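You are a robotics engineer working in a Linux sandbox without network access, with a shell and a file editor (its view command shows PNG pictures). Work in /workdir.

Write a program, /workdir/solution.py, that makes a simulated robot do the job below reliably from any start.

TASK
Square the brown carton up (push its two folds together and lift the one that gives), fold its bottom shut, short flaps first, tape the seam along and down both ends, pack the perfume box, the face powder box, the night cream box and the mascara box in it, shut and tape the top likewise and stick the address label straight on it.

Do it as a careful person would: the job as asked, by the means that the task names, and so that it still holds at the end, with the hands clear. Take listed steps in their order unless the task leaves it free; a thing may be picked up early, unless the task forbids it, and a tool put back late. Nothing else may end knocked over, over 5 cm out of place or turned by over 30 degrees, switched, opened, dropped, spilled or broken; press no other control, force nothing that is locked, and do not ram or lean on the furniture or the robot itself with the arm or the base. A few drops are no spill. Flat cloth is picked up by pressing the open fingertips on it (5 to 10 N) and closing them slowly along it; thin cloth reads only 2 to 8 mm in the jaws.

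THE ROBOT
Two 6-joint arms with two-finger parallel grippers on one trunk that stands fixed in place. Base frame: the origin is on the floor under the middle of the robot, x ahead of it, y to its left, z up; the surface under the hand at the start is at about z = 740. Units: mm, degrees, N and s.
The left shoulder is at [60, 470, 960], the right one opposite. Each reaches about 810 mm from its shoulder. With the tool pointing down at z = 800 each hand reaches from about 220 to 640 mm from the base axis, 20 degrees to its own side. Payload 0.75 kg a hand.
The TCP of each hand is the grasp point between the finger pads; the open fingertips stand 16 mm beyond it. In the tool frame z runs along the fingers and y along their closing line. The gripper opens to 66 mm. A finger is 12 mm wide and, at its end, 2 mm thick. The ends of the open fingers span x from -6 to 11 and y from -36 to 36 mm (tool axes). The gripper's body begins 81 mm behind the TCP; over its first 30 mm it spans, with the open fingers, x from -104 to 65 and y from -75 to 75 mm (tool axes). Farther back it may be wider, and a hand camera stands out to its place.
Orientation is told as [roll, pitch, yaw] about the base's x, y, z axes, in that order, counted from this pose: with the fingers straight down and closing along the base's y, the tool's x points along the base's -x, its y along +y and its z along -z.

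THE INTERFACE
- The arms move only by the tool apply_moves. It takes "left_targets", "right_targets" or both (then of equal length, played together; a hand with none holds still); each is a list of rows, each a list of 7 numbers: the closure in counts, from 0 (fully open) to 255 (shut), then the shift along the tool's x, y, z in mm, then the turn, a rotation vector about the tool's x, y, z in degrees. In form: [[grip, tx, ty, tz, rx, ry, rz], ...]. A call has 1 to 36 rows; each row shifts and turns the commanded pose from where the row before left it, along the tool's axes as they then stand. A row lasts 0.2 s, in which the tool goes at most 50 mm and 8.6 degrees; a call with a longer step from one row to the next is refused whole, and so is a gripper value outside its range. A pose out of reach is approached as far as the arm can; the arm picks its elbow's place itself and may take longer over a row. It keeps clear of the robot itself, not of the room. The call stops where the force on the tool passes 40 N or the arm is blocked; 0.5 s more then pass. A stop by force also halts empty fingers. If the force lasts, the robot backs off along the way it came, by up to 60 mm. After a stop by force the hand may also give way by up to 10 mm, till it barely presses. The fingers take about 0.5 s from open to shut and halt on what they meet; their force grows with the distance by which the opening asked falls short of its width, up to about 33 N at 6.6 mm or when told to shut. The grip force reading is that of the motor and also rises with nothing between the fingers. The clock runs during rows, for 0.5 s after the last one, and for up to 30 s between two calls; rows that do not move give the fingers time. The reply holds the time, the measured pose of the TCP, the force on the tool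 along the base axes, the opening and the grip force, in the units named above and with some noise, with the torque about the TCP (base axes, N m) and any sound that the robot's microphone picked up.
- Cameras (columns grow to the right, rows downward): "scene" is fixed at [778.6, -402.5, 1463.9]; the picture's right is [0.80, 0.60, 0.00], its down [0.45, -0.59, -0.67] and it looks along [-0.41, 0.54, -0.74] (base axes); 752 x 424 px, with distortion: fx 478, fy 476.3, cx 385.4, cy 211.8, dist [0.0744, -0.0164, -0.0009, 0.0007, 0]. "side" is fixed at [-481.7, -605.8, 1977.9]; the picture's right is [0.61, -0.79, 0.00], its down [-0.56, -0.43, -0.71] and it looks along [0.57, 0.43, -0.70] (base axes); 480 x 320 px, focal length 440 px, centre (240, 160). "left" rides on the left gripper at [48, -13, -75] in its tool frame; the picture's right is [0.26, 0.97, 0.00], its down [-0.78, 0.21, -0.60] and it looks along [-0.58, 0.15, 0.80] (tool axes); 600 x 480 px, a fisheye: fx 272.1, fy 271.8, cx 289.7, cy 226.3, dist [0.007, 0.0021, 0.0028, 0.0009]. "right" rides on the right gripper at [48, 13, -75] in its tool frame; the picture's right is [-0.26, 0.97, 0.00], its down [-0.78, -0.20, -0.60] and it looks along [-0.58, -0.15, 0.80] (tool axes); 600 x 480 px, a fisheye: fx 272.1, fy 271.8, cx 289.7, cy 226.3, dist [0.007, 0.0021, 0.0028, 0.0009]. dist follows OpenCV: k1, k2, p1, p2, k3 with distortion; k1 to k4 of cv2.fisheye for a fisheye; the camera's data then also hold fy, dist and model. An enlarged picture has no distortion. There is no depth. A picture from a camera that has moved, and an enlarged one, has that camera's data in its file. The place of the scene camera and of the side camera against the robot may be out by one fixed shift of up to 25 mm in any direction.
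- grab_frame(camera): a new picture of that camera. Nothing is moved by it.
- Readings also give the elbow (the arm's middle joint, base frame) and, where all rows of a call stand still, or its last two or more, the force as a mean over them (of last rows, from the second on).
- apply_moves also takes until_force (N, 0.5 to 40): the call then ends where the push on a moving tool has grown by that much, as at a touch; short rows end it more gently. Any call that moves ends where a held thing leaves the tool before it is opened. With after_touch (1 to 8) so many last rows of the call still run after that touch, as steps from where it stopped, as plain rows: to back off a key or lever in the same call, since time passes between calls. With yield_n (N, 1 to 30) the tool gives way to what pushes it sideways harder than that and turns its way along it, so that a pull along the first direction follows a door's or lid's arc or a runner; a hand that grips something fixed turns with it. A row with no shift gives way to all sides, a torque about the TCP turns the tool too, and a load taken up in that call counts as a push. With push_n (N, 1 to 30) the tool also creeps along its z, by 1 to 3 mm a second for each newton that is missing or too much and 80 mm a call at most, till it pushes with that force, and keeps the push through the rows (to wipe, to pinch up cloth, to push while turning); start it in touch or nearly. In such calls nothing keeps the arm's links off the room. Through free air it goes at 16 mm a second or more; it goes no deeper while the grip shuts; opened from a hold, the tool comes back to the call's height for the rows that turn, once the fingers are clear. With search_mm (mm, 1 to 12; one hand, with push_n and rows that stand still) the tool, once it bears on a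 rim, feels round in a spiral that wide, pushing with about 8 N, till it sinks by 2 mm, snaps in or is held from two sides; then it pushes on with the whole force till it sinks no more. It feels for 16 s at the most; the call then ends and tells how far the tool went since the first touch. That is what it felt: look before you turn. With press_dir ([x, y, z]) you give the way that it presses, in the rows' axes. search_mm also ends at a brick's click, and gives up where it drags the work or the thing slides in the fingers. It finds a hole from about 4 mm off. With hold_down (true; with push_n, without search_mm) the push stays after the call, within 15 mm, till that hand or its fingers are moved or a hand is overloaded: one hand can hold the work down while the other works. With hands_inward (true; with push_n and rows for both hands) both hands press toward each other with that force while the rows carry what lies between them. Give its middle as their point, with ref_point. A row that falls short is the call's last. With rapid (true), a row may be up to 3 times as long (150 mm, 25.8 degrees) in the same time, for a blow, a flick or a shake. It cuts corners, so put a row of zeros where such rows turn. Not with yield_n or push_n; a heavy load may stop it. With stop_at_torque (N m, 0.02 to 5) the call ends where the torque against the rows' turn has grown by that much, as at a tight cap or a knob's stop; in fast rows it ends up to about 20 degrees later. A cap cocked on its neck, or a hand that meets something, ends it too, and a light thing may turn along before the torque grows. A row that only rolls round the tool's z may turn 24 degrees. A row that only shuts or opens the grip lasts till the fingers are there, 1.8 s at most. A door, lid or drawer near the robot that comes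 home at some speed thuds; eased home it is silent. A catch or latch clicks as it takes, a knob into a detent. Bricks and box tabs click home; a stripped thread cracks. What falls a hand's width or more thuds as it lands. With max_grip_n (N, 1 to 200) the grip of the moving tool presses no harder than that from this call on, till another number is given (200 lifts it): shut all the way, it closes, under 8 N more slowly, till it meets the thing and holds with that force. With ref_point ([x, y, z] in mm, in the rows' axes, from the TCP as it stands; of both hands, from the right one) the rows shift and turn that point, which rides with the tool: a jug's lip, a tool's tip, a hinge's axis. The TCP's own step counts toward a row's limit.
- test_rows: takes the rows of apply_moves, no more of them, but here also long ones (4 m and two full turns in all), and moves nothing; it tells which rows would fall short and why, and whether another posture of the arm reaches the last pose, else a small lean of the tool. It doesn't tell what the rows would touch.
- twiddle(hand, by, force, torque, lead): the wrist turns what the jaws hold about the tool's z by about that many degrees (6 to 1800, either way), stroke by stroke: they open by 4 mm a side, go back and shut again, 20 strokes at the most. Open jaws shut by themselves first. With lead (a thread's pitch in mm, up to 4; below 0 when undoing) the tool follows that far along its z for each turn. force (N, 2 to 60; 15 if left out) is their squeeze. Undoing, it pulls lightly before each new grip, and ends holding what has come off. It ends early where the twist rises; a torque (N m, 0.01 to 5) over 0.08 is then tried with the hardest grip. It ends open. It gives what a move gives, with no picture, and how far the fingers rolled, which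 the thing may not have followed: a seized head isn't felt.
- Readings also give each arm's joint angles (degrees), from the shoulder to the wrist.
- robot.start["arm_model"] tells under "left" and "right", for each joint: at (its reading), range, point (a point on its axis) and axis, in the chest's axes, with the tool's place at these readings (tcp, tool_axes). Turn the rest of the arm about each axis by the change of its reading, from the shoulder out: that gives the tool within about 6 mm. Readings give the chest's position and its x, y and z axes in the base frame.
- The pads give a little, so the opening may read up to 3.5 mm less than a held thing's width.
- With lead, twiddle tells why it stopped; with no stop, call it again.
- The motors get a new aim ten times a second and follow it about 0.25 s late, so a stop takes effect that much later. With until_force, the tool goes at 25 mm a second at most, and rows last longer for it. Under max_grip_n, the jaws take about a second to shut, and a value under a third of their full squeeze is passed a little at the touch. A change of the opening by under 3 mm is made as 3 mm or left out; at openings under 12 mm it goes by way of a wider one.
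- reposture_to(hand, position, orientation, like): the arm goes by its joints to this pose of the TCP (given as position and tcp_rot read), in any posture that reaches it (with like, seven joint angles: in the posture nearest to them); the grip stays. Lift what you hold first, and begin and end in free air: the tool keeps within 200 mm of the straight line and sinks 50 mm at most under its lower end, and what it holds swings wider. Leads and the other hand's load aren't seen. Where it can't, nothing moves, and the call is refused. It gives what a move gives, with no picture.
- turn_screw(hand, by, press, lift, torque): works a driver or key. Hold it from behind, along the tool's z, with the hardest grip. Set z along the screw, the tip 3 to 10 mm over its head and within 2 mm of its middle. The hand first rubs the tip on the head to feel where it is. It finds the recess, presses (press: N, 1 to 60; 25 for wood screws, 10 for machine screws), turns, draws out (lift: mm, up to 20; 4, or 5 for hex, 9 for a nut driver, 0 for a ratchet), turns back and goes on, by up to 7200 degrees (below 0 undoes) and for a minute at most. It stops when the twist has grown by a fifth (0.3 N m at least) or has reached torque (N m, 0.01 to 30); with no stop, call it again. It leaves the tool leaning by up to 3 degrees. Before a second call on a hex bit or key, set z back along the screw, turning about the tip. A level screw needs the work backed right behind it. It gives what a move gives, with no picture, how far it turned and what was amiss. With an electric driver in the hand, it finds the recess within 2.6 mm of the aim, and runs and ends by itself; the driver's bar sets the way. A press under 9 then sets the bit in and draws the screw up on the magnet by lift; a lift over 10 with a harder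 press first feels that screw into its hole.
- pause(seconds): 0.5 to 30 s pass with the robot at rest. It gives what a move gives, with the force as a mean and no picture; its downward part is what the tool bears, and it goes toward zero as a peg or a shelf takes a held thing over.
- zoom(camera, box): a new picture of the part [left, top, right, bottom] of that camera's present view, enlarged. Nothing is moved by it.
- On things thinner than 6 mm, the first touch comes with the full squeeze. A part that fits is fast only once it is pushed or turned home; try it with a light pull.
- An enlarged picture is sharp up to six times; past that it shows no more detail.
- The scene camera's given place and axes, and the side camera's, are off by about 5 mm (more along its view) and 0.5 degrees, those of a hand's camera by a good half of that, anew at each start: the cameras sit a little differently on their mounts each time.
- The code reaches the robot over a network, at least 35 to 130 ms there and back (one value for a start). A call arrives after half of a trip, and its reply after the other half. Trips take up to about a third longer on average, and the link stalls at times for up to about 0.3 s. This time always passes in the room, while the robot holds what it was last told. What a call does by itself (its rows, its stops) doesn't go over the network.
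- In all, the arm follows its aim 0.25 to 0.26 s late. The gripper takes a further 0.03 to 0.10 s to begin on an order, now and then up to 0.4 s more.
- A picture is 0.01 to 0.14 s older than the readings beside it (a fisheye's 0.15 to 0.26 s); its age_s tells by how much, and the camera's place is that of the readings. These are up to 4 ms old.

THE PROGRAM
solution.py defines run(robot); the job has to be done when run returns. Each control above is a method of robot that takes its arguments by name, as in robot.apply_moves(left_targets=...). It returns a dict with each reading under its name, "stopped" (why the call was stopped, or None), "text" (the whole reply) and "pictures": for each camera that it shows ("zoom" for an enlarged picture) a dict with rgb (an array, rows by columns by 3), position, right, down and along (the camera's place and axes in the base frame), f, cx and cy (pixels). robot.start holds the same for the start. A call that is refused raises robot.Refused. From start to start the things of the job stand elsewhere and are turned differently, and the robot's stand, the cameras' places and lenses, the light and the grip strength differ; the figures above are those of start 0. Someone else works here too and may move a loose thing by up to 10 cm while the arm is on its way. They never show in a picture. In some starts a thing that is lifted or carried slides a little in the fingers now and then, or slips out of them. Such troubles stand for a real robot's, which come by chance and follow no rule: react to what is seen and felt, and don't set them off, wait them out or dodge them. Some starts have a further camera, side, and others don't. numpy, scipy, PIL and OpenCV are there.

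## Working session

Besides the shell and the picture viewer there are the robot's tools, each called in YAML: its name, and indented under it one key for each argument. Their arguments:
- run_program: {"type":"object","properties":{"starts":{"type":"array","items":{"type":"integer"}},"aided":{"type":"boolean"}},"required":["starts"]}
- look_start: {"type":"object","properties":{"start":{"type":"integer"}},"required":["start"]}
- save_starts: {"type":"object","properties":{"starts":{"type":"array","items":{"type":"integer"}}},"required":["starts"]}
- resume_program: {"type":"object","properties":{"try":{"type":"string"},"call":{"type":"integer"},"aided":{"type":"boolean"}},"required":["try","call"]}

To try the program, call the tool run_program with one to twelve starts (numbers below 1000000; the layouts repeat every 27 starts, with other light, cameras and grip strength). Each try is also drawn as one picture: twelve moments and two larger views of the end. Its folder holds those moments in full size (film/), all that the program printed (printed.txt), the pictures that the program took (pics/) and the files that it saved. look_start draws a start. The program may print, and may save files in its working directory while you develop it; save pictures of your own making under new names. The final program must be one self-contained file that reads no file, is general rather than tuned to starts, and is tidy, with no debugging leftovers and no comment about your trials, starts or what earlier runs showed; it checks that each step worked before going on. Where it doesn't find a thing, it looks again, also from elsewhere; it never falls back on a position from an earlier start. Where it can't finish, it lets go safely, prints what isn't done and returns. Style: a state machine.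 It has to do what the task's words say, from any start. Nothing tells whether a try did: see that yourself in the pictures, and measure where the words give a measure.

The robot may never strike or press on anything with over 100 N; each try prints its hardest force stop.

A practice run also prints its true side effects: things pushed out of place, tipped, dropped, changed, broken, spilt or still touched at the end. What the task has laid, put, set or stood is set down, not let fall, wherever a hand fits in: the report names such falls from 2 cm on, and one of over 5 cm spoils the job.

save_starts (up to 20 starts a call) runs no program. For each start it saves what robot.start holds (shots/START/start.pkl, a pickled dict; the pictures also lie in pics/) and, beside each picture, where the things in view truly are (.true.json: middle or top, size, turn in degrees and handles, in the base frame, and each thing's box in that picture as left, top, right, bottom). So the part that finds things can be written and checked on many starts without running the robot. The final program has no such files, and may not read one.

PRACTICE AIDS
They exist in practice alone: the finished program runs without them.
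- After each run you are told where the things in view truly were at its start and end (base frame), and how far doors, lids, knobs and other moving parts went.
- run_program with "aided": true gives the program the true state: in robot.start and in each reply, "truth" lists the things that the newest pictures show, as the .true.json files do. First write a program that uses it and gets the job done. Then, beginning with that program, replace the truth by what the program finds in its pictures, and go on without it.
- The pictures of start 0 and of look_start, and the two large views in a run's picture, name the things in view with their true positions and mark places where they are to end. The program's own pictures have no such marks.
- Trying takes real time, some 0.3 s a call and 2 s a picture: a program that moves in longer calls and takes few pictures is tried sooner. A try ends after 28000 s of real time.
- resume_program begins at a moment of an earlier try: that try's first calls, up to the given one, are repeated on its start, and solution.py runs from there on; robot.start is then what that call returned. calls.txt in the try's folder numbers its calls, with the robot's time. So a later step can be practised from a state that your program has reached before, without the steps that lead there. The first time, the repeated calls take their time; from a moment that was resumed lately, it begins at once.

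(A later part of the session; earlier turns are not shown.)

```bash
cd /workdir; cat dev/harness.py; ls runs 2>/dev/null | tail -12; cat dev/sl.sh; cat dev/s.py
```

```text
# ---- dev only
import pickle, time, os, glob, io, traceback
np.set_printoptions(precision=1,suppress=True,linewidth=220)
Pose.__repr__=lambda s:'%s z%s y%s'%(s.p.round(1),(s.R[:,2]*100).round(),(s.R[:,1]*100).round())
class Dev:
    """wraps the robot: counts calls, keeps pictures and truth"""
    def __init__(s,robot): s.r=robot; s.start=robot.start; s.Refused=robot.Refused; s.n=0; s.T={}; s.shots=[]; s.heard=[]; s.t=0; s.said=[]
    def __getattr__(s,k):
        f=getattr(s.r,k)
        def call(**a):
            s.n+=1; r=f(**a); s.t=r.get('time_s',s.t)
            if r.get('pictures') and r.get('truth'): s.last={t['name'].replace('brown carton','c'):t for t in r['truth']}; s.T.update(s.last)
            s.heard+=[l.replace('heard: ','') for l in r.get('text','').split('\n') if l.startswith('heard')]
            if r.get('stopped'): print('   [%d stop: %s]'%(s.n,str(r['stopped'])[:70]))
            return r
        return call
class Saver(pickle.Pickler):
    def persistent_id(s,o):
        if isinstance(o,type) and globals().get(o.__name__) is o: return o.__name__
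        if isinstance(o,Dev): return 'DEV'
class Loader(pickle.Unpickler):
    def persistent_load(s,k): return globals()[k]
_sight=Sight.__init__
def sight(self,picture,arm):
    _sight(self,picture,arm)
    self.png,self.meta,self.w=cv2.imencode('.png',picture['rgb'])[1],{k:v for k,v in picture.items() if k!='rgb'},arm.width
    if 'DEV' in globals(): DEV.shots.append(dict(n=DEV.n,state=JOB.state,arm=arm.name,q=arm.q.copy(),reading=(arm.reading.p,arm.reading.R),offset=arm.offset.copy(),skew=arm.skew.copy(),width=arm.width,tone=arm.table_tone,
        meta={k:v for k,v in picture.items() if k!='rgb'},png=self.png,truth=getattr(DEV,'last',{})))
Sight.__init__=sight
def _get(s): return s.png,s.meta,s.arm,s.q,s.mount,s.hidden.astype(bool).tobytes()[:0],s.w
def _set(s,v): s.later=v
def wake(s):
    png,meta,arm,q,mount,_,w=s.later; keep=arm.q,arm.width; arm.q,arm.width=q,w; _sight(s,dict(meta,rgb=cv2.imdecode(png,1)),arm); arm.q,arm.width=keep; s.mount=mount; s.place(); s.png,s.meta,s.w=png,meta,w
Sight.__getstate__=_get; Sight.__setstate__=_set
def heard():
    h=DEV.heard[:]; DEV.heard.clear(); return h
def TT(cams=('scene','side')):
    T={}
    for c in cams:
        try: DEV.last={}; DEV.grab_frame(camera=c); T.update(DEV.last)
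        except DEV.Refused: pass
        if sum(k.startswith('c ') for k in T)>6: break
    return T
def szoom(P,half=50,cam='scene'):
    u,v=JOB.views[cam].project(vec(P)); w,h=(752,424) if cam=='scene' else (480,320); u=np.clip(u,half*1.3,w-half*1.3); v=np.clip(v,half,h-half)
    DEV.last={}; DEV.zoom(camera=cam,box=[int(u-half*1.3),int(v-half),int(u+half*1.3),int(v+half)]); return DEV.last
CP={'left wall':(101.7,0,0),'right wall':(-101.7,0,0),'back wall':(0,71.7,0)}
CV={'left bottom flap':(100,0,-42),'right bottom flap':(-100,0,-42),'left top flap':(100,0,42),'right top flap':(-100,0,42),
    'front bottom flap':(0,-70,-46),'back bottom flap':(0,70,-46),'front top flap':(0,-70,46),'back top flap':(0,70,46)}
def cpose(T):
    A=[];B=[]
    for k,p in CP.items():
        if 'c '+k in T: A.append(p);B.append(T['c '+k]['centre'])
    for k,p in CV.items():
        if 'c '+k in T: A.append(p);B.append(T['c '+k]['pivot'])
    if 'c' in T: A.append((0,-71.7,0));B.append(T['c']['centre'])
    if len(A)<3: return Pose()
    A=vec(A);B=vec(B); R=Rotation.align_vectors(B-B.mean(0),A-A.mean(0))[0].as_matrix()
    return Pose(B.mean(0)-R@A.mean(0),R)
def flaps(T): return ' '.join('%s=%d'%(''.join(w[0] for w in n.split()[1:3]),round(float(str(t['now']).split()[0]))) for n,t in sorted(T.items()) if 'now' in t and n.startswith('c '))
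def tell(tag='',T=None):
    T=TT() if T is None else T; c=cpose(T); print('  T',tag,c.p.round(),'hd %.1f up %.2f'%(wrap(place_of(c)[2],180),c.R[2,2]),flaps(T),*heard())
    return T
def truecarton(job,T):
    c=cpose(T)
    if c.R[:,2]@job.carton.R[:,2]<0: c=c@Pose(R=rot((180,0,0)))
    if c.R[:,0]@job.carton.R[:,0]<0: c=c@Pose(R=rot((0,0,180)))
    return c
def check_carton(job,T=None):
    T=T or TT(); d=job.carton.inv()@truecarton(job,T); print('  true-seen',d.p,rotvec(d.R),flaps(T))
def report(job,tag,zoom=0):
    T=TT(('side',))
    if len(T)<9: T=TT(('scene',))|T
    if zoom: szoom(job.carton.p+(0,0,50),zoom)
    d=job.carton.inv()@truecarton(job,T); k='b' if not job.turned else 't'
    print('  R',tag,'moved',d.p.round(),rotvec(d.R).round(),*[w for w in flaps(T).split() if w[1]==k or w[:2]=='lw'],*[a.name[0]+' %s F%s w%.1f'%((job.carton.R.T@(a.pose.p-a.goal.p)).round(),(job.carton.R.T@a.force).round(),a.width) for a in job.rig.arms if a.pose.p[2]<TABLE+300],*heard())
def snapshot(job):
    b=io.BytesIO(); Saver(b).dump(job); pickle.dump((DEV.n,DEV.t,job.state,np.r_[job.left.q,job.right.q],job.start_id),open('snap_%03d.key'%DEV.n,'wb')); open('snap_%03d.job'%DEV.n,'wb').write(b.getvalue())
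def restore(robot):
    q=np.r_[robot.start['left_joint angles'],robot.start['right_joint angles']][[0,1,3,4,5,6,7,8,10,11,12,13]] if 'left_joint angles' in robot.start else None
    best=None
    for f in sorted(glob.glob('/workdir/runs/*/snap_*.key'))[::-1]:
        n,t,state,qq,sid=pickle.load(open(f,'rb')); d=abs(t-robot.start['time_s'])*.3+np.abs(q-qq).sum()
        if best is None or d<best[0]-.01: best=d,f,n,t
    print('restored',best); DEV.n,DEV.t=best[2:]
    job=Loader(open(best[1][:-3]+'job','rb')).load()
    for k,v in Job(DEV).__dict__.items() if 'arm_model' in robot.start else (('troubles',Counter()),('taken',{}),('strokes',0),('holding',dict.fromkeys(job.rig.arms))):
        if k not in job.__dict__: setattr(job,k,dict.fromkeys(job.rig.arms) if k=='holding' else v)
    job.__dict__.pop('gun_grip',None)
    if job.state=='tape': job.state='start_tape'
    if not hasattr(job,'to_do'): job.to_do=[]
    if not hasattr(job.rig,'heard'): job.rig.heard=Counter()
    if not hasattr(job,'stance'): job.stance=Pose(ON_FLAPS*EZ)
    if hasattr(job,'plan'): job.plan.__dict__.pop('slide',None)
    for x in getattr(job,'sights',[]): wake(x)
    if hasattr(job,'gun') and not hasattr(job,'gun_home'): job.gun_home=job.gun
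    if not hasattr(job,'piles'): job.piles=Counter()
    if not hasattr(job,'boxes'): job.boxes={}
    for n,b in list(job.boxes.items()):
        if isinstance(b,Pose): job.note_box(Box(n,place_of(b),b.p[2]))
    for a in job.rig.arms:
        if not hasattr(a,'friction'): a.friction=vec(0.1, 0.65, 0.39, 0.14, 0.17, 0.17)
    return job
END=None; FIRST=None; LOUD=False
def before(job): pass
def after(job): pass
def run(robot):
    global DEV,JOB
    DEV=Dev(robot)
    if robot.start['time_s']>1: JOB=restore(robot); JOB.rig.note(robot.start)
    else:
        JOB=Job(DEV); JOB.start_id=0; JOB.views={k:View(v) for k,v in robot.start['pictures'].items()}
        for v in JOB.views.values(): v.rgb=None
    if FIRST: JOB.state=FIRST
    try:
        before(JOB)
        while JOB.state!=END and JOB.state!='done':
            t0=time.process_time(); print('== %s (call %d, %.0f s)'%(JOB.state,DEV.n,DEV.t))
            if hasattr(JOB,'advance'): JOB.advance()
            else: JOB.state=getattr(JOB,JOB.state)()
            JOB.rig.note(DEV.pause(seconds=.5)); snapshot(JOB); after(JOB)
            if time.process_time()-t0>15: print('   cpu',round(time.process_time()-t0))
        print('== end at %s (call %d, %.0f s)'%(JOB.state,DEV.n,DEV.t),len(JOB.to_do),'to do')
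    except Exception: print(''.join(l for l in traceback.format_exc().splitlines(1) if '^' not in l and '~~' not in l)[-600:],'call',DEV.n)
    pickle.dump(dict(shots=DEV.shots,start={k:v for k,v in robot.start.items() if k!='pictures'},offs=[(a.offset,a.skew) for a in JOB.rig.arms]),open('shots.pkl','wb')); print('-'*2100)
def chop(every=4,zoom=0,upto=99):
    """report inside Job.press"""
    press=Job.press
    def p(self,rows):
        n=max(map(len,rows.values()))
        for k,i in enumerate(range(0,n,every)):
            if k>=upto: raise KeyError
            press(self,{a:r[min(i,len(r)-1):i+every] for a,r in rows.items()}); report(self,'row %d'%(i+every),zoom)
    Job.press=p
def trueroller(job,T):
    t=T.get('red tape gun')
    if not t or not t.get('handles'): return None
    h,c=job.carton.inv()@vec([t['handles'][0],t['centre']]); d=c-h; a=np.degrees(np.arctan2(-d[2],-d[0]))
    e=gun_at(0,0,0).R@vec(93.4,17.2,0); al=a-np.degrees(np.arctan2(-e[2],-e[0]))
    r=c-gun_at(0,0,al)@vec(93.4,17.2,0); r[1]=c[1]+d[1]*1.45
    return np.r_[r,wrap(al)]
def I(v): return '('+' '.join('%d'%round(x) for x in np.ravel(v))+')'
def gunrep(job,key,zoom=0):
    T=dict(getattr(DEV,'last',{})); L=job.left; G=job.carton.inv()@L.pose@slipped(job.slip).inv(); t=trueroller(job,T)
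    F=vec(key[3],0,key[4])-job.carton.R.T@(L.pose@job.gun_grip.inv()@ROLLER-L.goal@job.gun_grip.inv()@ROLLER)/(5.5 if key[2]>50 else 3.2,3,2.5 if key[2]>50 else 4.5)
    print('  G',I(key),'seen',I([*(G@ROLLER),np.degrees(np.arctan2(-G.R[2,0],-G.R[0,0]))]),'true',t is not None and I(t),'F %.1f %.1f'%(F[0],F[2]),'w',L.width,'slip',I(job.slip[[0,2,4,5]]),round(job.share*100),*heard())
    if zoom: szoom(job.carton@G@ROLLER,zoom)
def labelrep(job,tag,half=22):
    R=job.right; P=R.pose@vec(4,0,25) if tag not in('out','L off','end') else job.carton@LABEL_PLACE.p
    T={}
    for c in ('scene','side'):
        try: T.update(szoom(P,half if c=='scene' else half*.7,c))
        except Exception: pass
    t=T.get('address label'); print('  L',tag,'w',R.width,t and ('in tool',R.pose.inv()@vec(t['centre']),'on carton',job.carton.inv()@vec(t['centre']),'yaw %.1f'%wrap(t['yaw']-place_of(job.carton)[2]),'tilt',t['tilt'],t['size'],t.get('foot_top_z')),'dev',(R.pose.p-R.goal.p).round(),R.force,*heard())

def packrep(job,box):
    s=job.scout.shot(job.left); t=getattr(DEV,'last',{}).get(box.name); b,share=box.fitted([s])
    top=box.foot@level(-box.size[:2]*.4,box.size[:2]*.8,3.,box.size[2])
    print('  P',box.name,'colour %.2f'%s.shows(box.colour,top).mean(),'fit',b.place-box.place,round(share,2),t and ('true',box.pose.inv()@vec(t['centre']),t['tilt']),*heard())
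115_start69
115_start77
116_start77
117_start77
118_start27
118_start31
118_start39
118_start56
118_start57
118_start59
118_start77
118_start79
#!/bin/bash
# sl.sh RUN FROMCALL TOCALL [grep -v pattern] : the printout between two calls
cd /workdir; awk -v a=$2 -v b=$3 '/^== /{match($0,/call [0-9]+/); n=substr($0,RSTART+5,RLENGTH-5)+0} n>=a&&n<b' runs/$1/printed.txt | grep -v "^----" | grep -v "${4:-^ *enter}" | tr -s ' ' | sed 's/\. / /g; s/\.\]/]/g; s/\[ /[/g' | cut -c1-${W:-150}
"""s.py [RUNPREFIX..] : troubles and ends of the newest batch (or of these runs)"""
import sys,glob,os,re
ds=sorted(glob.glob('/workdir/runs/*/'))
a=sys.argv[1:] or ['1']
sel=ds[-int(a[0]):] if len(a[0])<3 else [d for d in ds if any(os.path.basename(d[:-1]).startswith(x) for x in a)]
for d in sel:
    L=[l.rstrip() for l in open(d+'printed.txt') if not l.startswith('-----')]; st=''; out=[]
    for l in L:
        if l.startswith('== ') and not l.startswith('== end'): st=l[3:].replace(' (call ','@').split(',')[0]
        elif re.match(r'[a-z_]+: |== end|Traceback|.*Error|Not done|The carton is|travel|   \[\d+ stop|   cpu|   search|   carton searched',l): out.append('   %s| %s'%(st,l.strip()[:150]))
    print(os.path.basename(d[:-1])); print('\n'.join(out))
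```

```bash
cd /workdir; python3 dev/s.py 118 | grep -v "travel" | cut -c1-170
```

```text
118_start27
   find_things@89| cpu 24
   put_gun_back@597| put_gun_back: it found no way there; nothing moved
   put_gun_back@613| put_gun_back: it found no way there; nothing moved
   put_gun_back@628| put_gun_back: it found no way there; nothing moved
   put_gun_back@643| put_gun_back: it found no way there; nothing moved
   put_gun_back@643| == end at back_off (call 656, 1129 s) 7 to do
118_start31
   find_things@85| cpu 26
   put_gun_back@574| put_gun_back: it found no way there; nothing moved
   put_gun_back@591| put_gun_back: it found no way there; nothing moved
   put_gun_back@606| put_gun_back: it found no way there; nothing moved
   finish@1236| == end at done (call 1237, 2064 s) 0 to do
118_start39
   find_things@87| cpu 26
   start_tape@447| start_tape: the left arm has no posture for its way
   start_tape@471| start_tape: no free way for the left arm
   start_tape@471| cpu 67
   start_tape@495| start_tape: the tape has not caught
   start_tape@495| cpu 65
   start_tape@582| start_tape: the tape has not caught
   start_tape@582| cpu 29
   start_tape@582| == end at back_off (call 630, 1264 s) 7 to do
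118_start56
   find_things@87| cpu 22
   clear@88| clear: the perfume box is not in the left hand
   search_box@102| search perfume box [443. 328. 139.] 0.97 [438. 326. 138.] 0.61 [446. 318. 111.] 0.43 [434. 321. 102.] 0.62
   search_box@152| search face powder box [616. -88.   1.] 0.94 [ 615. -102.    0.] 0.64 [0. 0. 0.] 0.00 [0. 0. 0.] 0.00
   start_tape@1000| start_tape: the tape has not caught
   start_tape@1067| start_tape: the tape has not caught
   finish@1350| == end at done (call 1351, 2237 s) 0 to do
118_start57
   find_things@90| cpu 25
   search_box@100| search mascara box [557. -86. 142.] 0.85 [556. -86. 141.] 0.98 [695.  73.  54.] 0.62 [694.  70.  53.] 0.68
   search_box@119| search mascara box [ 531. -117.  154.] 0.83 [ 530. -118.  153.] 0.90 [700. -89.  76.] 0.29 [671. -89.  91.] 0.74
   run_tape@991| [1061 stop: stopped in row 3 (left hand): the arm was blocked; the commanded pose ]
   run_tape@991| run_tape: stopped in row 3 (left hand): the arm was blocked; the commanded pose is now the measured one
   run_tape@991| cpu 17
   check_tape@1078| check_tape: the tape does not run all the way
   start_tape@1158| start_tape: the tape has not caught
   check_tape@1368| check_tape: the tape does not run all the way
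   check_tape@1368| == end at back_off (call 1393, 2294 s) 2 to do
118_start59
   find_things@85| cpu 28
   clear@145| clear: the face powder box is not in the right hand
   search_box@160| search face powder box [ 373. -343.   73.] 0.97 [ 419. -418.  123.] 0.87 [ 424. -396.   67.] 0.50 [ 437. -420.   57.] 0.57
   start_tape@479| start_tape: no free way for the left arm
   start_tape@479| cpu 51
   start_tape@504| start_tape: no free way for the left arm
   start_tape@504| cpu 49
   start_tape@531| start_tape: the left arm has no posture for its way
   start_tape@558| start_tape: the left arm has no posture for its way
   start_tape@558| == end at back_off (call 560, 1157 s) 7 to do
118_start77
   find_things@86| cpu 24
   finish@1103| == end at done (call 1104, 1943 s) 0 to do
118_start79
   find_things@86| cpu 26
   search_box@134| search face powder box [533.   0.  -1.] 0.98 [524.   0. 100.] 0.48 [533.   3.  89.] 0.80 [520.  -7.  85.] 0.75
   search_box@155| search face powder box [512. -10.  84.] 0.97 [513.   2.  -1.] 0.40 [491. -14.  38.] 0.15 [0. 0. 0.] 0.00
   start_tape@503| cpu 42
   put_gun_back@643| put_gun_back: it found no way there; nothing moved
   check_tape@679| check_tape: the tape does not run all the way
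   take_gun@744| [752 stop: stopped in row 1 (left hand): the force on the tool passed its limit a]
   start_tape@758| start_tape: the tape has not caught
   start_tape@758| cpu 19
   put_gun_back@811| cpu 16
   start_tape@846| start_tape: the tape has not caught
   start_tape@846| == end at back_off (call 898, 1649 s) 7 to do
```

```bash
cd /workdir; W=190 dev/sl.sh 118_start56 960 1260 zzzz | cut -c1-190
```

```text
== take_gun (call 985, 1750 s)
 enter left 0 [3 21 99 0 60 11] [-14 -0 120 87 95 100] 31
 gun [4.6 -7.8 4.6] 0.97
== start_tape (call 1000, 1774 s)
 enter left 0 [57 -5 131 151 34 33] [12 35 90 105 61 81] 25
 G (-116 5 80 4 0) seen (-115 -3 3 80) true (-122 -2 2 80) F 3.4 0.7 w 19.8 slip (0 3 -9 1) 91
 G (-116 5 80 7 0) seen (-115 -1 1 79) true (-121 -1 0 79) F 5.5 1.8 w 20.2 slip (0 3 -10 3) 93 rip
 G (-116 5 80 7 0) seen (-114 -2 1 79) true (-122 -1 0 78) F 5.2 1.5 w 20.9 slip (0 4 -11 5) 86
 G (-116 22 80 7 2) seen (-117 -2 21 79) true (-123 0 19 79) F 5.2 2.5 w 21.3 slip (0 5 -11 7) 91 snap, rip
 G (-116 39 80 7 3) seen (-117 -1 39 79) true (-121 2 37 80) F 5.1 3.1 w 21.3 slip (0 5 -12 7) 93 rip
 G (-116 52 80 2 3) seen (-112 -4 54 81) true (-119 0 51 81) F 1.7 2.1 w 20.0 slip (0 5 -12 3) 92
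 G (-114 70 80 0 3) seen (-107 -1 70 82) true (-114 2 66 82) F -0.4 3.1 w 19.6 slip (0 6 -13 2) 91
 G (-98 68 80 1 1) seen (-93 0 65 81) true (-99 2 61 81) F 0.1 2.3 w 19.6 slip (0 5 -13 2) 91
 G (-94 62 80 2 -4) seen (-88 -3 64 81) true (-92 0 60 82) F 0.9 -4.5 w 19.6 slip (0 5 -13 2) 88 rip
 G (-82 62 80 2 -6) seen (-81 -2 64 80) true (-86 0 60 81) F 1.9 -6.6 w 19.6 slip (0 5 -13 2) 91 rip
start_tape: the tape has not caught
 T [380 116 787] hd 23.8 up 1.00 bb=90 bt=90 bw=91 ft=90 lt=90 lw=89 rb=90 rt=90 rw=89
== back_off (call 1041, 1810 s)
== put_gun_back (call 1043, 1812 s)
 enter left 0 [-12 2 111 76 97 105] [4 30 113 -6 25 16] 46
== take_gun (call 1054, 1834 s)
 enter left 0 [3 21 99 0 60 11] [-14 -0 120 87 95 100] 31
 gun [3.8 -1.7 -0.6] 0.98
== start_tape (call 1067, 1855 s)
 enter left 0 [56 -7 129 137 26 47] [11 34 87 96 60 90] 20
 G (-116 5 80 4 0) seen (-114 1 4 80) true (-122 2 0 80) F 3.1 0.5 w 21.6 slip (0 0 -13 1) 92 snap
 G (-116 5 80 7 0) seen (-114 -1 2 79) true (-122 0 -2 79) F 4.8 1.0 w 22.0 slip (0 1 -14 4) 90
 G (-116 5 80 7 0) seen (-116 -3 2 78) true (-122 -2 -3 78) F 4.3 1.2 w 22.4 slip (0 1 -16 8) 87 rip
 G (-116 22 80 7 2) seen (-117 -4 22 78) true (-122 -3 17 79) F 4.4 1.9 w 22.4 slip (0 1 -16 8) 87
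 G (-116 39 80 7 3) seen (-117 -1 41 78) true (-121 0 35 79) F 4.4 2.4 w 22.4 slip (1 2 -16 8) 88
 G (-116 52 80 2 3) seen (-115 -7 55 79) true (-121 -4 48 79) F 0.4 1.9 w 22.0 slip (1 2 -19 6) 90
 G (-114 70 80 0 3) seen (-114 -11 72 80) true (-117 -8 64 81) F -0.1 2.2 w 21.8 slip (1 3 -22 4) 85
 G (-98 68 80 1 1) seen (-94 -1 68 81) true (-98 -2 60 81) F 0.4 1.0 w 21.8 slip (0 2 -22 4) 83
 G (-94 62 80 2 -4) seen (-88 0 68 82) true (-94 2 60 82) F 1.2 -6.0 w 21.8 slip (0 2 -21 3) 84 snap, rip
 G (-82 62 80 2 -6) seen (-79 1 67 81) true (-86 4 60 81) F 1.7 -7.9 w 21.8 slip (0 2 -20 3) 86 rip
start_tape: the tape has not caught
 T [380 116 787] hd 23.8 up 1.00 bb=90 bt=90 bw=91 ft=90 lt=90 lw=89 rb=90 rt=90 rw=89
== back_off (call 1109, 1892 s)
== put_gun_back (call 1111, 1894 s)
 enter left 1 [-13 1 113 78 97 104] [3 30 112 -4 28 15] 39
== take_gun (call 1122, 1916 s)
 enter left 0 [3 21 99 0 60 11] [-14 -0 120 87 95 100] 31
 gun [5.4 -1.1 -2.7] 0.98
== start_tape (call 1135, 1937 s)
 enter left 0 [57 -3 133 158 41 27] [12 35 92 112 62 75] 24
 G (-116 5 80 4 0) seen (-117 0 3 80) true (-124 6 3 79) F 3.6 1.0 w 19.8 slip (0 1 -2 1) 92 snap
 G (-116 5 80 7 0) seen (-115 0 2 79) true (-120 2 3 79) F 5.2 1.3 w 20.5 slip (0 2 -2 3) 90 rip
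 G (-116 5 80 7 0) seen (-117 -1 4 78) true (-123 4 4 78) F 5.6 0.6 w 21.1 slip (0 2 -3 6) 88
 G (-116 22 80 7 2) seen (-117 -5 24 79) true (-122 0 24 79) F 5.4 1.2 w 21.3 slip (0 3 -3 7) 89 rip
 G (-116 39 80 7 3) seen (-118 -2 42 78) true (-122 3 42 79) F 5.2 1.6 w 21.6 slip (0 3 -4 7) 84 rip
 G (-116 52 80 2 3) seen (-108 -5 58 82) true (-110 0 57 83) F 1.4 0.5 w 20.0 slip (0 4 -5 2) 91
 G (-114 70 80 0 3) seen (-112 -1 74 81) true (-118 4 71 81) F 0.4 1.6 w 19.8 slip (0 4 -5 1) 93
 G (-98 68 80 1 1) seen (-95 2 68 80) true (-101 6 66 81) F 0.6 1.2 w 19.8 slip (0 4 -5 1) 94
 G (-94 62 80 2 -4) seen (-89 0 62 81) true (-95 2 60 81) F 1.2 -3.9 w 19.8 slip (0 4 -5 1) 92 rip
 G (-82 62 80 2 -6) seen (-81 0 62 80) true (-87 3 60 80) F 1.8 -5.9 w 19.8 slip (-1 4 -5 1) 93 rip
== run_tape (call 1175, 1973 s)
 G (-60 62 78 2 -6) seen (-62 -2 63 78) true (-68 1 59 78) F 2.2 -6.0 w 19.8 slip (-1 4 -5 1) 91 rip
 G (-35 62 74 2 -6) seen (-35 1 63 74) true (-42 3 60 74) F 2.1 -6.2 w 19.8 slip (-1 4 -5 1) 91 rip
 G (-10 62 67 2 -6) seen (-13 1 64 66) true (-19 3 60 66) F 2.5 -6.3 w 19.8 slip (-1 4 -5 1) 91 rip
 G (15 62 58 2 -6) seen (14 1 63 58) true (6 4 60 58) F 2.4 -6.3 w 19.8 slip (-1 4 -5 1) 94 rip
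 G (40 62 49 2 -6) seen (37 2 63 48) true (28 4 60 48) F 2.6 -6.0 w 19.8 slip (-2 4 -5 1) 94 rip, rip
 G (60 62 41 2 -6) seen (58 0 63 40) true (49 1 60 41) F 2.3 -5.9 w 19.8 slip (-2 4 -5 1) 93 rip
 G (78 62 32 2 -6) seen (75 1 63 31) true (67 5 60 32) F 2.6 -5.9 w 19.8 slip (-2 4 -5 2) 93 rip
 G (95 62 24 2 -6) seen (92 1 63 23) true (83 4 60 24) F 2.4 -5.7 w 20.0 slip (-2 4 -5 3) 94 rip
 G (99 62 22 2 0) seen (101 -1 62 23) true (92 3 60 23) F 2.0 -0.9 w 19.8 slip (-1 3 -4 1) 94
 G (120 62 20 1 0) seen (120 -2 66 19) true (114 1 59 21) F 0.7 -0.2 w 19.8 slip (-1 5 -6 2) 81
 G (120 44 20 0 -2) seen (119 1 36 22) true (111 3 32 23) F 0.6 -0.9 w 19.8 slip (-1 3 -5 1) 80
 G (116 42 20 -7 -2) seen (116 5 33 21) true (111 9 25 24) F -6.2 -0.5 w 20.2 slip (-1 5 -4 0) 84 rip
 G (116 32 20 -7 -2) seen (116 16 24 22) true (112 18 15 25) F -5.4 -1.2 w 20.9 slip (-2 4 2 -2) 86
 G (116 25 20 -7 -2) seen (115 7 15 21) true (112 10 6 23) F -6.3 -0.1 w 20.9 slip (-2 3 4 -2) 93 rip
 G (116 18 20 -7 -2) seen (116 1 12 21) true (110 1 5 23) F -6.6 -1.1 w 20.9 slip (-1 2 4 -3) 90
 G (116 11 20 -7 -2) seen (116 -1 5 21) true (111 1 -1 23) F -6.5 -1.1 w 20.9 slip (-1 2 4 -4) 90 snap, rip
 G (116 5 20 -2 0) seen (116 -1 3 21) true (110 2 0 21) F -1.8 0.2 w 20.9 slip (0 2 4 -4) 89
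 G (118 8 45 -2 0) seen (115 -2 7 44) true (111 -1 3 46) F -0.6 0.1 w 20.9 slip (0 1 4 -4) 93
 G (124 11 62 -2 0) seen (123 -2 8 62) true (118 0 7 62) F -1.1 0.6 w 20.9 slip (0 1 4 -5) 95 snap
 G (156 19 62 0 0) seen (155 -1 18 62) true (150 1 17 62) F 0.9 -0.1 w 20.9 slip (1 1 4 -5) 95
 heard Counter({'heard': 17, 'rip': 17, 'snap': 2})
== put_gun_back (call 1241, 2046 s)
 enter left 0 [-14 -1 122 91 94 102] [2 35 100 1 48 14] 31
== check_tape (call 1251, 2066 s)
 carton [386 115.3 23.6 90.9 89.4 90 88.3 90 ] 0.97 [0.3 0.2 0.2 0.3 1.5 3 1.6 3 ]
 true-seen [-5.9 2.7 1.4] [-1.4 1 0.5] ft=90 rt=90
 tape 50 56 58 65 61 63 65 68 68 68 71 73 73 74 73 83 30 29 31 29
```

```bash
cd /workdir; W=170 dev/sl.sh 118_start39 425 640 zzzz | cut -c1-170
```

```text
== take_gun (call 432, 831 s)
 enter left 0 [13 6 122 0 52 13] [-14 1 118 83 102 100] 15
 gun [-2 -0 -0.2] 0.98
== start_tape (call 447, 856 s)
start_tape: the left arm has no posture for its way
 T [387 100 856] hd 29.0 up -1.00 bb=90 bw=90 fb=90 lb=90 lt=0 lw=90 rb=90 rw=90
== back_off (call 449, 857 s)
== put_gun_back (call 451, 859 s)
 enter left 1 [-14 2 115 79 103 102] [14 21 129 -3 25 17] 15
== take_gun (call 459, 876 s)
 enter left 0 [13 6 122 0 52 13] [-14 1 118 83 102 100] 15
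 gun [2.9 -4 1.1] 0.98
== start_tape (call 471, 898 s)
 enter left 0 [62 -8 119 -19 -14 -154] [13 24 93 -77 -53 -92] 66
start_tape: no free way for the left arm
 T [387 100 856] hd 29.0 up -1.00 bb=90 bw=90 fb=90 lb=90 lt=0 lw=90 rb=90 rw=90
 cpu 67
== back_off (call 473, 929 s)
== put_gun_back (call 475, 931 s)
 enter left 1 [-14 2 116 80 102 100] [14 22 129 -2 26 15] 15
== take_gun (call 483, 947 s)
 enter left 0 [13 6 122 0 52 13] [-14 1 118 83 102 100] 15
 gun [1.5 -2.4 -1.9] 0.98
== start_tape (call 495, 967 s)
 enter left 0 [62 -8 121 -12 -20 -161] [13 24 95 -71 -54 -97] 69
 route left 2731
 G (-116 5 80 4 0) seen (-99 -11 5 83) true (-118 -17 -3 78) F 1.6 0.1 w 19.7 slip (0 8 -26 -4) 69
 G (-116 5 80 7 0) seen (-93 -2 6 83) true (-118 -9 -3 76) F 2.4 -0.3 w 19.7 slip (0 6 -26 -4) 61
 G (-116 5 80 7 0) seen (-91 -6 4 84) true (-116 -7 -3 77) F 2.5 0.2 w 19.7 slip (0 8 -28 -4) 54
 G (-116 22 80 7 2) seen (-93 4 25 83) true (-117 -5 16 76) F 2.3 1.0 w 19.7 slip (0 6 -26 -3) 56
 G (-116 39 80 7 3) seen (-94 0 41 83) true (-118 -8 32 77) F 2.6 2.3 w 19.7 slip (0 6 -26 -3) 53
 G (-116 52 80 2 3) seen (-105 -6 55 82) true (-125 -6 47 77) F -0.1 1.7 w 19.7 slip (0 7 -28 -3) 66
 G (-114 70 80 0 3) seen (-114 3 74 80) true (-133 1 66 75) F -0.5 1.5 w 19.7 slip (0 7 -28 -3) 68
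 G (-98 68 80 1 1) seen (-90 0 71 81) true (-107 -1 63 77) F -0.4 -0.1 w 19.7 slip (0 7 -28 -3) 70
 G (-94 62 80 2 -4) seen (-94 1 61 80) true (-111 -2 53 76) F 1.9 -3.2 w 19.4 slip (0 7 -28 -2) 77 rip
 G (-82 62 80 2 -6) seen (-94 5 55 78) true (-115 2 48 73) F 4.3 -3.2 w 19.7 slip (0 7 -28 -3) 72
start_tape: the tape has not caught
 T [388 101 856] hd 28.9 up -1.00 bb=90 bw=90 fb=90 lb=90 lt=0 lw=90 rb=90 rw=90
 cpu 65
== back_off (call 546, 1089 s)
== put_gun_back (call 548, 1092 s)
 enter left 2 [-14 1 118 83 102 100] [13 23 126 0 31 13] 15
 route left 554
== take_gun (call 568, 1153 s)
 enter left 0 [13 6 122 0 52 13] [-14 1 118 83 102 100] 15
 gun [6 -0.8 0.4] 0.98
== start_tape (call 582, 1176 s)
 enter left 0 [62 -8 120 -14 -17 -158] [12 24 94 -73 -53 -94] 64
 route left 611
 G (-116 5 80 4 0) seen (-102 -22 3 83) true (-117 -26 -6 79) F 2.4 1.3 w 19.7 slip (0 5 -23 -1) 55 snap
 G (-116 5 80 7 0) seen (-98 -1 4 83) true (-118 -7 -3 77) F 3.6 0.3 w 20.0 slip (0 5 -23 -1) 50
 G (-116 5 80 7 0) seen (-98 0 4 83) true (-117 -8 -3 77) F 3.6 0.5 w 20.0 slip (0 5 -23 -1) 50
 G (-116 22 80 7 2) seen (-98 -1 25 83) true (-115 -6 18 78) F 3.6 0.8 w 20.0 slip (0 5 -23 -1) 50
 G (-116 39 80 7 3) seen (-98 -4 42 83) true (-118 -10 35 77) F 3.6 1.7 w 20.0 slip (0 5 -23 -1) 50
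 G (-116 52 80 2 3) seen (-96 -3 57 83) true (-114 -8 50 79) F -0.8 0.8 w 19.4 slip (0 5 -23 -3) 55
 G (-114 70 80 0 3) seen (-112 2 76 80) true (-131 -3 69 75) F -0.6 0.8 w 19.4 slip (0 6 -24 -3) 65
 G (-98 68 80 1 1) seen (-91 2 72 81) true (-112 -4 64 76) F 0.2 -0.4 w 19.4 slip (0 5 -23 -3) 59
 G (-94 62 80 2 -4) seen (-93 3 59 80) true (-114 -4 52 74) F 1.6 -2.6 w 19.4 slip (0 6 -24 -3) 59 rip
 G (-82 62 80 2 -6) seen (-93 3 56 79) true (-117 -3 50 73) F 4.1 -3.2 w 19.7 slip (0 5 -23 -3) 57
start_tape: the tape has not caught
 T [388 101 856] hd 28.9 up -1.00 bb=90 bw=90 fb=90 lb=90 lt=0 lw=90 rb=90 rw=90
 cpu 29
== end at back_off (call 630, 1264 s) 7 to do
```

```bash
cd /workdir; W=170 dev/sl.sh 118_start57 935 1400 zzzz | grep -v "G (-\?[0-9]* 62 [2-7]. 2 -6" | cut -c1-150
```

```text
== take_gun (call 938, 1685 s)
 enter left 0 [-0 16 108 -0 57 4] [-14 3 116 85 99 100] 33
 gun [1.5 -4 0.9] 0.98
== start_tape (call 952, 1707 s)
 enter left 0 [59 -3 133 158 42 28] [14 36 92 113 62 76] 21
 G (-116 5 80 4 0) seen (-112 0 4 81) true (-119 6 7 79) F 2.9 0.3 w 20.4 slip (0 1 -1 0) 84 rip
 G (-116 5 80 7 0) seen (-112 0 3 80) true (-119 5 6 78) F 5.4 0.8 w 20.4 slip (0 1 -1 1) 85
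 G (-116 5 80 7 0) seen (-113 0 5 80) true (-119 5 8 78) F 5.6 0.1 w 20.4 slip (0 2 -1 2) 83
 G (-116 22 80 7 2) seen (-110 -4 27 81) true (-118 0 29 79) F 5.4 0.2 w 20.7 slip (0 2 -2 3) 78 rip rip
 G (-116 39 80 7 3) seen (-109 -9 52 80) true (-110 -2 55 81) F 3.9 -2.4 w 20.8 slip (0 6 -4 6) 82 rip
 G (-116 52 80 2 3) seen (-100 1 58 83) true (-103 7 61 83) F -0.1 0.5 w 20.2 slip (-1 5 -4 3) 84
 G (-114 70 80 0 3) seen (-111 1 76 81) true (-117 7 78 80) F -0.3 0.6 w 20.2 slip (-1 4 -4 2) 87
 G (-98 68 80 1 1) seen (-90 2 70 82) true (-96 7 73 81) F -0.2 0.1 w 20.2 slip (-1 4 -4 2) 88
 G (-94 62 80 2 -4) seen (-83 4 59 82) true (-90 8 61 81) F 0.1 -2.4 w 20.2 slip (-1 4 -4 2) 87
 G (-82 62 80 2 -6) seen (-72 3 58 82) true (-80 7 60 80) F 0.3 -4.3 w 20.2 slip (-1 4 -4 2) 86 rip
== run_tape (call 991, 1745 s)
 G (99 62 22 2 0) seen (111 -2 57 25) true (104 -2 68 21) F -1.3 0.2 w 20.2 slip (-1 -1 -1 -1) 78
 G (120 62 20 1 0) seen (123 -3 65 20) true (119 -3 71 18) F -0.5 0.2 w 20.2 slip (-1 2 -3 1) 85
 G (120 44 20 0 -2) seen (124 -1 39 22) true (117 -2 48 18) F -0.9 -1.4 w 20.2 slip (-1 0 -2 0) 77
 G (116 42 20 -7 -2) seen (105 -3 53 16) true (102 -3 58 14) F -4.0 -3.8 w 20.2 slip (-1 3 -3 1) 74 rip
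 G (116 32 20 -7 -2) seen (107 -2 48 17) true (103 -3 56 14) F -3.1 -6.8 w 20.2 slip (-1 0 -1 -1) 72
 G (116 25 20 -7 -2) seen (107 -1 47 15) true (102 -2 57 11) F -3.8 -7.1 w 20.2 slip (-1 0 -1 -1) 80
 G (116 18 20 -7 -2) seen (107 -1 46 13) true (102 0 56 10) F -4.1 -8.3 w 20.2 slip (-1 0 -2 -1) 78
 G (116 11 20 -7 -2) seen (107 -5 46 12) true (102 2 56 9) F -4.3 -9.5 w 20.2 slip (-1 0 -3 -1) 81
 G (116 4 20 -7 -2) seen (109 2 42 12) true (103 3 55 7) F -4.9 -10.4 w 20.2 slip (-1 0 -2 -1) 83
 G (116 -3 20 -7 -2) seen (108 2 44 9) true (104 3 54 5) F -5.2 -11.4 w 20.6 slip (-1 2 -3 1) 83
 G (116 -10 20 -7 -2) seen (108 1 44 7) true (104 2 55 3) F -5.3 -12.6 w 21.1 slip (-1 1 -2 3) 78
 G (116 -17 20 -7 -2) seen (107 1 50 3) true (104 4 54 1) F -5.4 -13.7 w 22.1 slip (-1 3 -3 7) 71
 G (116 -24 20 -7 -2) seen (107 4 54 0) true (104 4 54 -1) F -5.5 -14.2 w 22.9 slip (-2 3 -2 11) 83
 G (116 -31 20 -7 -2) seen (107 3 55 -2) true (104 2 52 -2) F -5.4 -15.5 w 23.2 slip (-2 2 -1 12) 83
 [1061 stop: stopped in row 3 (left hand): the arm was blocked; the commanded pose ]
run_tape: stopped in row 3 (left hand): the arm was blocked; the commanded pose is now the measured one
 T [373 100 787] hd 22.2 up 1.00 bb=90 bt=90 bw=90 ft=90 lt=90 lw=90 rb=90 rt=90 rw=90
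 cpu 17
== back_off (call 1064, 1828 s)
== put_gun_back (call 1067, 1834 s)
 enter left 0 [-13 3 116 84 99 96] [0 30 112 -1 37 0] 35
== check_tape (call 1078, 1856 s)
 carton [375.4 102.7 21.8 90.6 89.5 90 88.4 90 ] 0.94 [0.3 0.2 0.2 0.3 1.4 3 1.3 3 ]
 true-seen [-386.7 44.2 -787.4] [0 0 -21.8] ft=90
 tape 14 14 14 15 62 63 65 69 70 74 72 73 74 75 74 87 37 1 0 22
check_tape: the tape does not run all the way
 T [0 0 0] hd 0.0 up 1.00 ft=90 snap
== back_off (call 1103, 1907 s)
== press_left_flap (call 1104, 1908 s)
 carton [375.1 102.6 21.8 90.7 89.3 90 87.8 90 ] 0.95 [0.3 0.2 0.2 0.3 1.6 3 1.3 3 ]
 true-seen [-386.4 43.9 -787.4] [0 0 -21.8] 
 enter left 0 [35 11 118 51 42 -95] [38 20 114 57 37 -101] 109
== shut_lid (call 1125, 1946 s)
 enter right 0 [48 38 73 45 34 -62] [53 52 61 43 30 -58] 154
 R held moved [-3 -1 -0] [-0 -0 0] bt=90 ft=90 lt=90 lw=90 l [7 1 -4] F[3 -4 -1] w0.0 r [3 1 3] F[-2 -2 19] w66.0
 carton [375.5 101.7 22 90.5 89.2 90 89.3 90 ] 0.98 [0.4 0.3 0.2 0.4 2.2 3 2.5 3 ]
 true-seen [-2.8 -0.2 -0.4] [0 0 0.3] bt=90 bw=90 ft=90 lt=90 lw=90 rt=90 rw=90
== take_gun (call 1143, 1984 s)
 enter left 0 [-0 16 108 -0 57 4] [-14 3 116 85 99 100] 33
 gun [0.2 -9.4 -4 ] 0.96
== start_tape (call 1158, 2008 s)
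 enter left 0 [58 -5 130 147 31 40] [14 35 88 102 60 87] 10
 G (-116 5 80 4 0) seen (-110 -4 4 80) true (-118 1 4 78) F 1.9 0.5 w 19.8 slip (0 4 -11 -1) 92
 G (-116 5 80 7 0) seen (-110 -3 3 80) true (-117 -2 2 78) F 4.4 1.0 w 19.9 slip (0 4 -12 1) 89 rip, snap, rip
 G (-116 5 80 7 0) seen (-111 -2 4 80) true (-120 -2 2 78) F 5.4 0.3 w 19.9 slip (0 4 -12 2) 91
 G (-116 22 80 7 2) seen (-111 -1 23 80) true (-120 1 21 78) F 5.0 1.6 w 20.2 slip (0 5 -12 3) 92 rip
 G (-116 39 80 7 3) seen (-111 0 41 81) true (-120 3 40 79) F 5.6 2.3 w 20.4 slip (0 5 -12 4) 90 rip
 G (-116 52 80 2 3) seen (-102 -4 57 83) true (-111 1 54 82) F 1.1 1.2 w 19.3 slip (0 6 -12 1) 91
 G (-114 70 80 0 3) seen (-110 1 74 81) true (-119 4 71 79) F -0.6 1.5 w 19.3 slip (0 6 -12 1) 92
 G (-98 68 80 1 1) seen (-89 2 71 81) true (-98 3 68 80) F -0.6 -0.1 w 19.3 slip (0 6 -12 1) 88
 G (-94 62 80 2 -4) seen (-82 2 62 82) true (-90 2 60 81) F -0.1 -3.9 w 19.3 slip (0 6 -12 0) 89 rip
 G (-82 62 80 2 -6) seen (-73 0 63 81) true (-82 1 60 80) F 0.4 -6.1 w 19.3 slip (-1 5 -12 0) 91 rip
start_tape: the tape has not caught
 T [373 100 787] hd 22.2 up 1.00 bt=90 bw=90 ft=90 lt=90 lw=90 rt=90 rw=90
== back_off (call 1200, 2045 s)
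== put_gun_back (call 1202, 2047 s)
 enter left 0 [-12 4 108 75 101 105] [0 26 121 -2 21 6] 44
== take_gun (call 1213, 2068 s)
 enter left 0 [-0 16 108 -0 57 4] [-14 3 116 85 99 100] 33
 gun [11.1 -6.3 -0.1] 0.98
== start_tape (call 1228, 2091 s)
 enter left 0 [59 -3 133 159 42 27] [14 35 93 114 62 76] 14
 G (-116 5 80 4 0) seen (-112 0 4 80) true (-121 6 6 78) F 3.1 0.5 w 20.1 slip (0 0 -1 -1) 88 snap
 G (-116 5 80 7 0) seen (-113 2 3 80) true (-119 6 5 78) F 5.7 0.9 w 20.2 slip (0 0 -1 0) 86 rip
 G (-116 5 80 7 0) seen (-112 -1 5 80) true (-118 5 7 79) F 5.8 0.0 w 20.2 slip (-1 0 -1 1) 88
 G (-116 22 80 7 2) seen (-112 -3 24 80) true (-118 2 26 79) F 5.7 1.2 w 20.4 slip (-1 1 -1 2) 86 rip
 G (-116 39 80 7 3) seen (-112 -3 41 80) true (-120 2 42 78) F 5.5 2.2 w 20.7 slip (-1 1 -1 3) 84 rip
 G (-116 52 80 2 3) seen (-102 -3 58 83) true (-107 4 57 82) F 0.5 0.9 w 19.9 slip (-1 1 -2 1) 84
 G (-114 70 80 0 3) seen (-111 0 74 81) true (-118 5 74 79) F -0.2 1.5 w 19.9 slip (-1 2 -2 0) 89
 G (-98 68 80 1 1) seen (-91 0 71 82) true (-98 5 70 80) F -0.2 -0.0 w 19.9 slip (-1 2 -2 0) 84
 G (-94 62 80 2 -4) seen (-82 4 60 82) true (-90 6 60 81) F -0.2 -3.0 w 19.9 slip (-1 2 -2 0) 91
 G (-82 62 80 2 -6) seen (-73 2 61 82) true (-81 3 60 80) F 0.4 -5.3 w 19.9 slip (-2 2 -2 0) 90 rip
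== run_tape (call 1271, 2130 s)
 G (99 62 22 2 0) seen (114 -2 57 26) true (108 -5 60 25) F -2.1 0.5 w 19.9 slip (-2 -1 0 -1) 90
 G (120 62 20 1 0) seen (130 -4 60 23) true (122 -6 66 20) F -1.8 0.1 w 19.9 slip (-2 -1 0 -2) 88
 G (120 44 20 0 -2) seen (127 -2 40 23) true (119 -5 46 19) F -2.4 -1.1 w 19.9 slip (-2 -1 -1 -2) 90
 G (116 42 20 -7 -2) seen (111 -3 48 18) true (104 -6 55 15) F -5.3 -3.4 w 19.9 slip (-1 0 -1 -2) 85
 G (116 32 20 -7 -2) seen (109 -4 52 16) true (103 -4 55 15) F -5.2 -5.6 w 19.9 slip (-2 2 -1 -1) 82
 G (116 25 20 -7 -2) seen (109 -2 52 15) true (105 -4 54 14) F -4.8 -7.9 w 19.9 slip (-2 2 -1 -1) 87
 G (116 18 20 -7 -2) seen (110 -1 50 14) true (104 -2 54 12) F -5.1 -9.0 w 19.9 slip (-2 1 -1 0) 90
 G (116 11 20 -7 -2) seen (110 -1 48 13) true (105 -2 53 10) F -5.3 -10.0 w 20.2 slip (-1 0 -1 0) 88
 G (116 4 20 -7 -2) seen (110 -1 47 11) true (104 -2 54 9) F -5.9 -10.8 w 20.6 slip (-1 0 -1 1) 86
 G (116 -3 20 -7 -2) seen (108 -1 55 7) true (104 -1 52 7) F -6.0 -12.2 w 20.8 slip (-1 3 -2 5) 87
 G (116 -10 20 -7 -2) seen (109 0 57 5) true (104 -1 55 4) F -6.1 -13.1 w 22.1 slip (-2 2 -3 9) 87
 G (116 -17 20 -7 -2) seen (109 -4 56 3) true (104 -2 53 3) F -6.6 -13.5 w 22.6 slip (-1 4 -4 11) 83
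 G (116 -24 20 -7 -2) seen (110 1 57 0) true (104 0 54 1) F -7.9 -12.6 w 23.8 slip (-2 3 -4 14) 88
 G (116 -31 20 -7 -2) seen (110 3 59 -2) true (103 0 55 -2) F -7.9 -13.4 w 24.3 slip (-1 3 -4 16) 87
 G (116 -38 20 -7 -2) seen (110 3 58 -4) true (104 2 54 -4) F -8.0 -13.4 w 25.2 slip (-1 2 -4 17) 89
 G (116 5 20 -2 0) seen (110 2 56 5) true (104 -2 53 5) F -3.9 -3.8 w 24.3 slip (-1 2 -3 15) 85
 G (118 8 45 -2 0) seen (107 3 57 32) true (104 0 54 32) F -4.7 -6.6 w 23.2 slip (-1 3 -3 12) 88
 G (124 11 62 -2 0) seen (107 -22 11 58) true (130 0 0 66) F -0.1 1.4 w 20.2 slip (-1 9 -11 6) 51
 G (156 19 62 0 0) seen (182 23 21 68) true (180 21 16 69) F -1.5 -1.6 w 20.2 slip (-1 6 -4 -1) 88
 heard Counter({'rip': 13, 'heard': 11})
== put_gun_back (call 1358, 2224 s)
 enter left 0 [-13 3 115 83 99 104] [0 29 114 -1 34 7] 38
== check_tape (call 1368, 2243 s)
 carton [374 102.1 22 90.6 89.4 90 88.3 90 ] 0.95 [0.3 0.2 0.2 0.3 1.5 3 1.3 3 ]
 true-seen [-385.1 45.2 -787.4] [0 0 -22] ft=90
 tape 13 14 13 15 62 64 67 71 71 71 75 72 73 75 74 85 36 1 0 17
check_tape: the tape does not run all the way
 T [0 0 0] hd 0.0 up 1.00 ft=90 snap
== end at back_off (call 1393, 2294 s) 2 to do
```

```bash
cd /workdir; for r in runs/118_* runs/115_* runs/111_* runs/110_* runs/106_*; do echo "$(basename $r): $(grep -m1 '   best' $r/printed.txt | tr -s ' ' | cut -c6-60) | $(grep 'G (-116 5 80 4 0)' $r/printed.txt | sed 's/.*slip//' | cut -d')' -f1 | tr '\n' ';')"; done; grep -h "grip" runs/118_start39/*.txt | head -3; ls runs/118_start39 | grep -v snap
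```

```text
118_start27:  [395. 105. 24.] [80. 19. 17. 22. 21.] deck |  (0 1 -1 0;
118_start31:  [375. 105. 24.] [100. 39. 5. 25. 3.] clutter |  (0 3 -1 -1; (0 5 -11 -2;
118_start39:  [395. 105. 26.] [124. 30. 5. 21. 3.] clutter |  (0 8 -26 -4; (0 5 -23 -1;
118_start56:  [385. 120. 24.] [58. 34. 13. 10. 7.] clutter |  (-1 -1 8 4; (0 3 -9 1; (0 0 -13 1; (0 1 -2 1;
118_start57:  [375. 105. 22.] [100. 28. 16. 17. 13.] clutter |  (0 2 -1 -2; (0 1 -1 0; (0 4 -11 -1; (0 0 -1 -1;
118_start59:  [385. 135. 28.] [114. 60. -7. 0. -8.] clutter | 
118_start77:  [385. 105. 22.] [70. 18. 17. 16. 19.] deck |  (0 2 -4 1; (-1 -1 -6 1;
118_start79:  [385. 105. 24.] [110. 29. 7. 23. 2.] clutter |  (0 1 -1 0; (1 9 -22 -2; (0 4 -15 0;
115_start27:  [395. 105. 24.] [80. 19. 17. 22. 16.] feeder |  (0 2 -2 0;
115_start31:  [375. 105. 24.] [102. 39. 5. 25. 3.] clutter |  (0 4 -10 -2; (0 5 -14 -3;
115_start56:  [385. 120. 24.] [62. 34. 13. 10. 8.] clutter | 
115_start57:  [395. 120. 26.] [120. 35. 10. 10. 16.] clutter | 
115_start69:  [395. 105. 24.] [24. 19. 17. 22. 20.] gun |  (0 2 -4 0;
115_start77:  [385. 105. 22.] [70. 18. 17. 16. 19.] deck |  (1 9 -8 0;
111_start27:  [395. 105. 24.] [80. 19. 17. 22. 16.] feeder | 
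111_start31:  [375. 105. 24.] [100. 39. 5. 25. 3.] clutter | 
111_start56:  [385. 120. 24.] [58. 34. 13. 10. 7.] clutter | 
111_start57:  | 
111_start59:  [385. 135. 28.] [114. 60. -7. 0. -7.] clutter | 
111_start69:  [395. 105. 24.] [24. 19. 17. 22. 20.] gun | 
111_start77:  [385. 105. 22.] [70. 18. 17. 16. 19.] deck | 
111_start79:  [385. 105. 24.] [110. 29. 7. 23. 3.] gun | 
110_start27:  [395. 105. 24.] [80. 19. 17. 22. 16.] feeder | 
110_start28:  [395. 105. 26.] [124. 30. 1. 21. 1.] gun |  (0 5 -2 0; (-1 1 -5 0; (0 2 0 0;
110_start29:  [375. 120. 24.] [50. 44. 7. 11. 5.] clutter | 
110_start31:  [385. 135. 26.] [110. 49. 10. 4. 7.] clutter | 
110_start39:  [395. 105. 26.] [124. 30. 5. 21. 1.] clutter |  (0 3 -4 2;
110_start45:  [375. 135. 26.] [16. 59. 3. 6. 1.] clutter |  (0 4 -5 -1; (0 4 -1 -1;
106_start1:  [395. 105. 26.] [124. 30. 2. 21. 1.] gun | 
106_start12:  | 
106_start18:  [375. 135. 26.] [16. 59. 4. 6. 1.] clutter | 
106_start22:  [385. 105. 22.] [58. 18. 23. 16. 18.] clutter | 
106_start4:  [385. 135. 26.] [110. 49. 10. 4. 7.] clutter | 
calls.txt
film
film.png
pics
printed.txt
shots.pkl
solution.py
```

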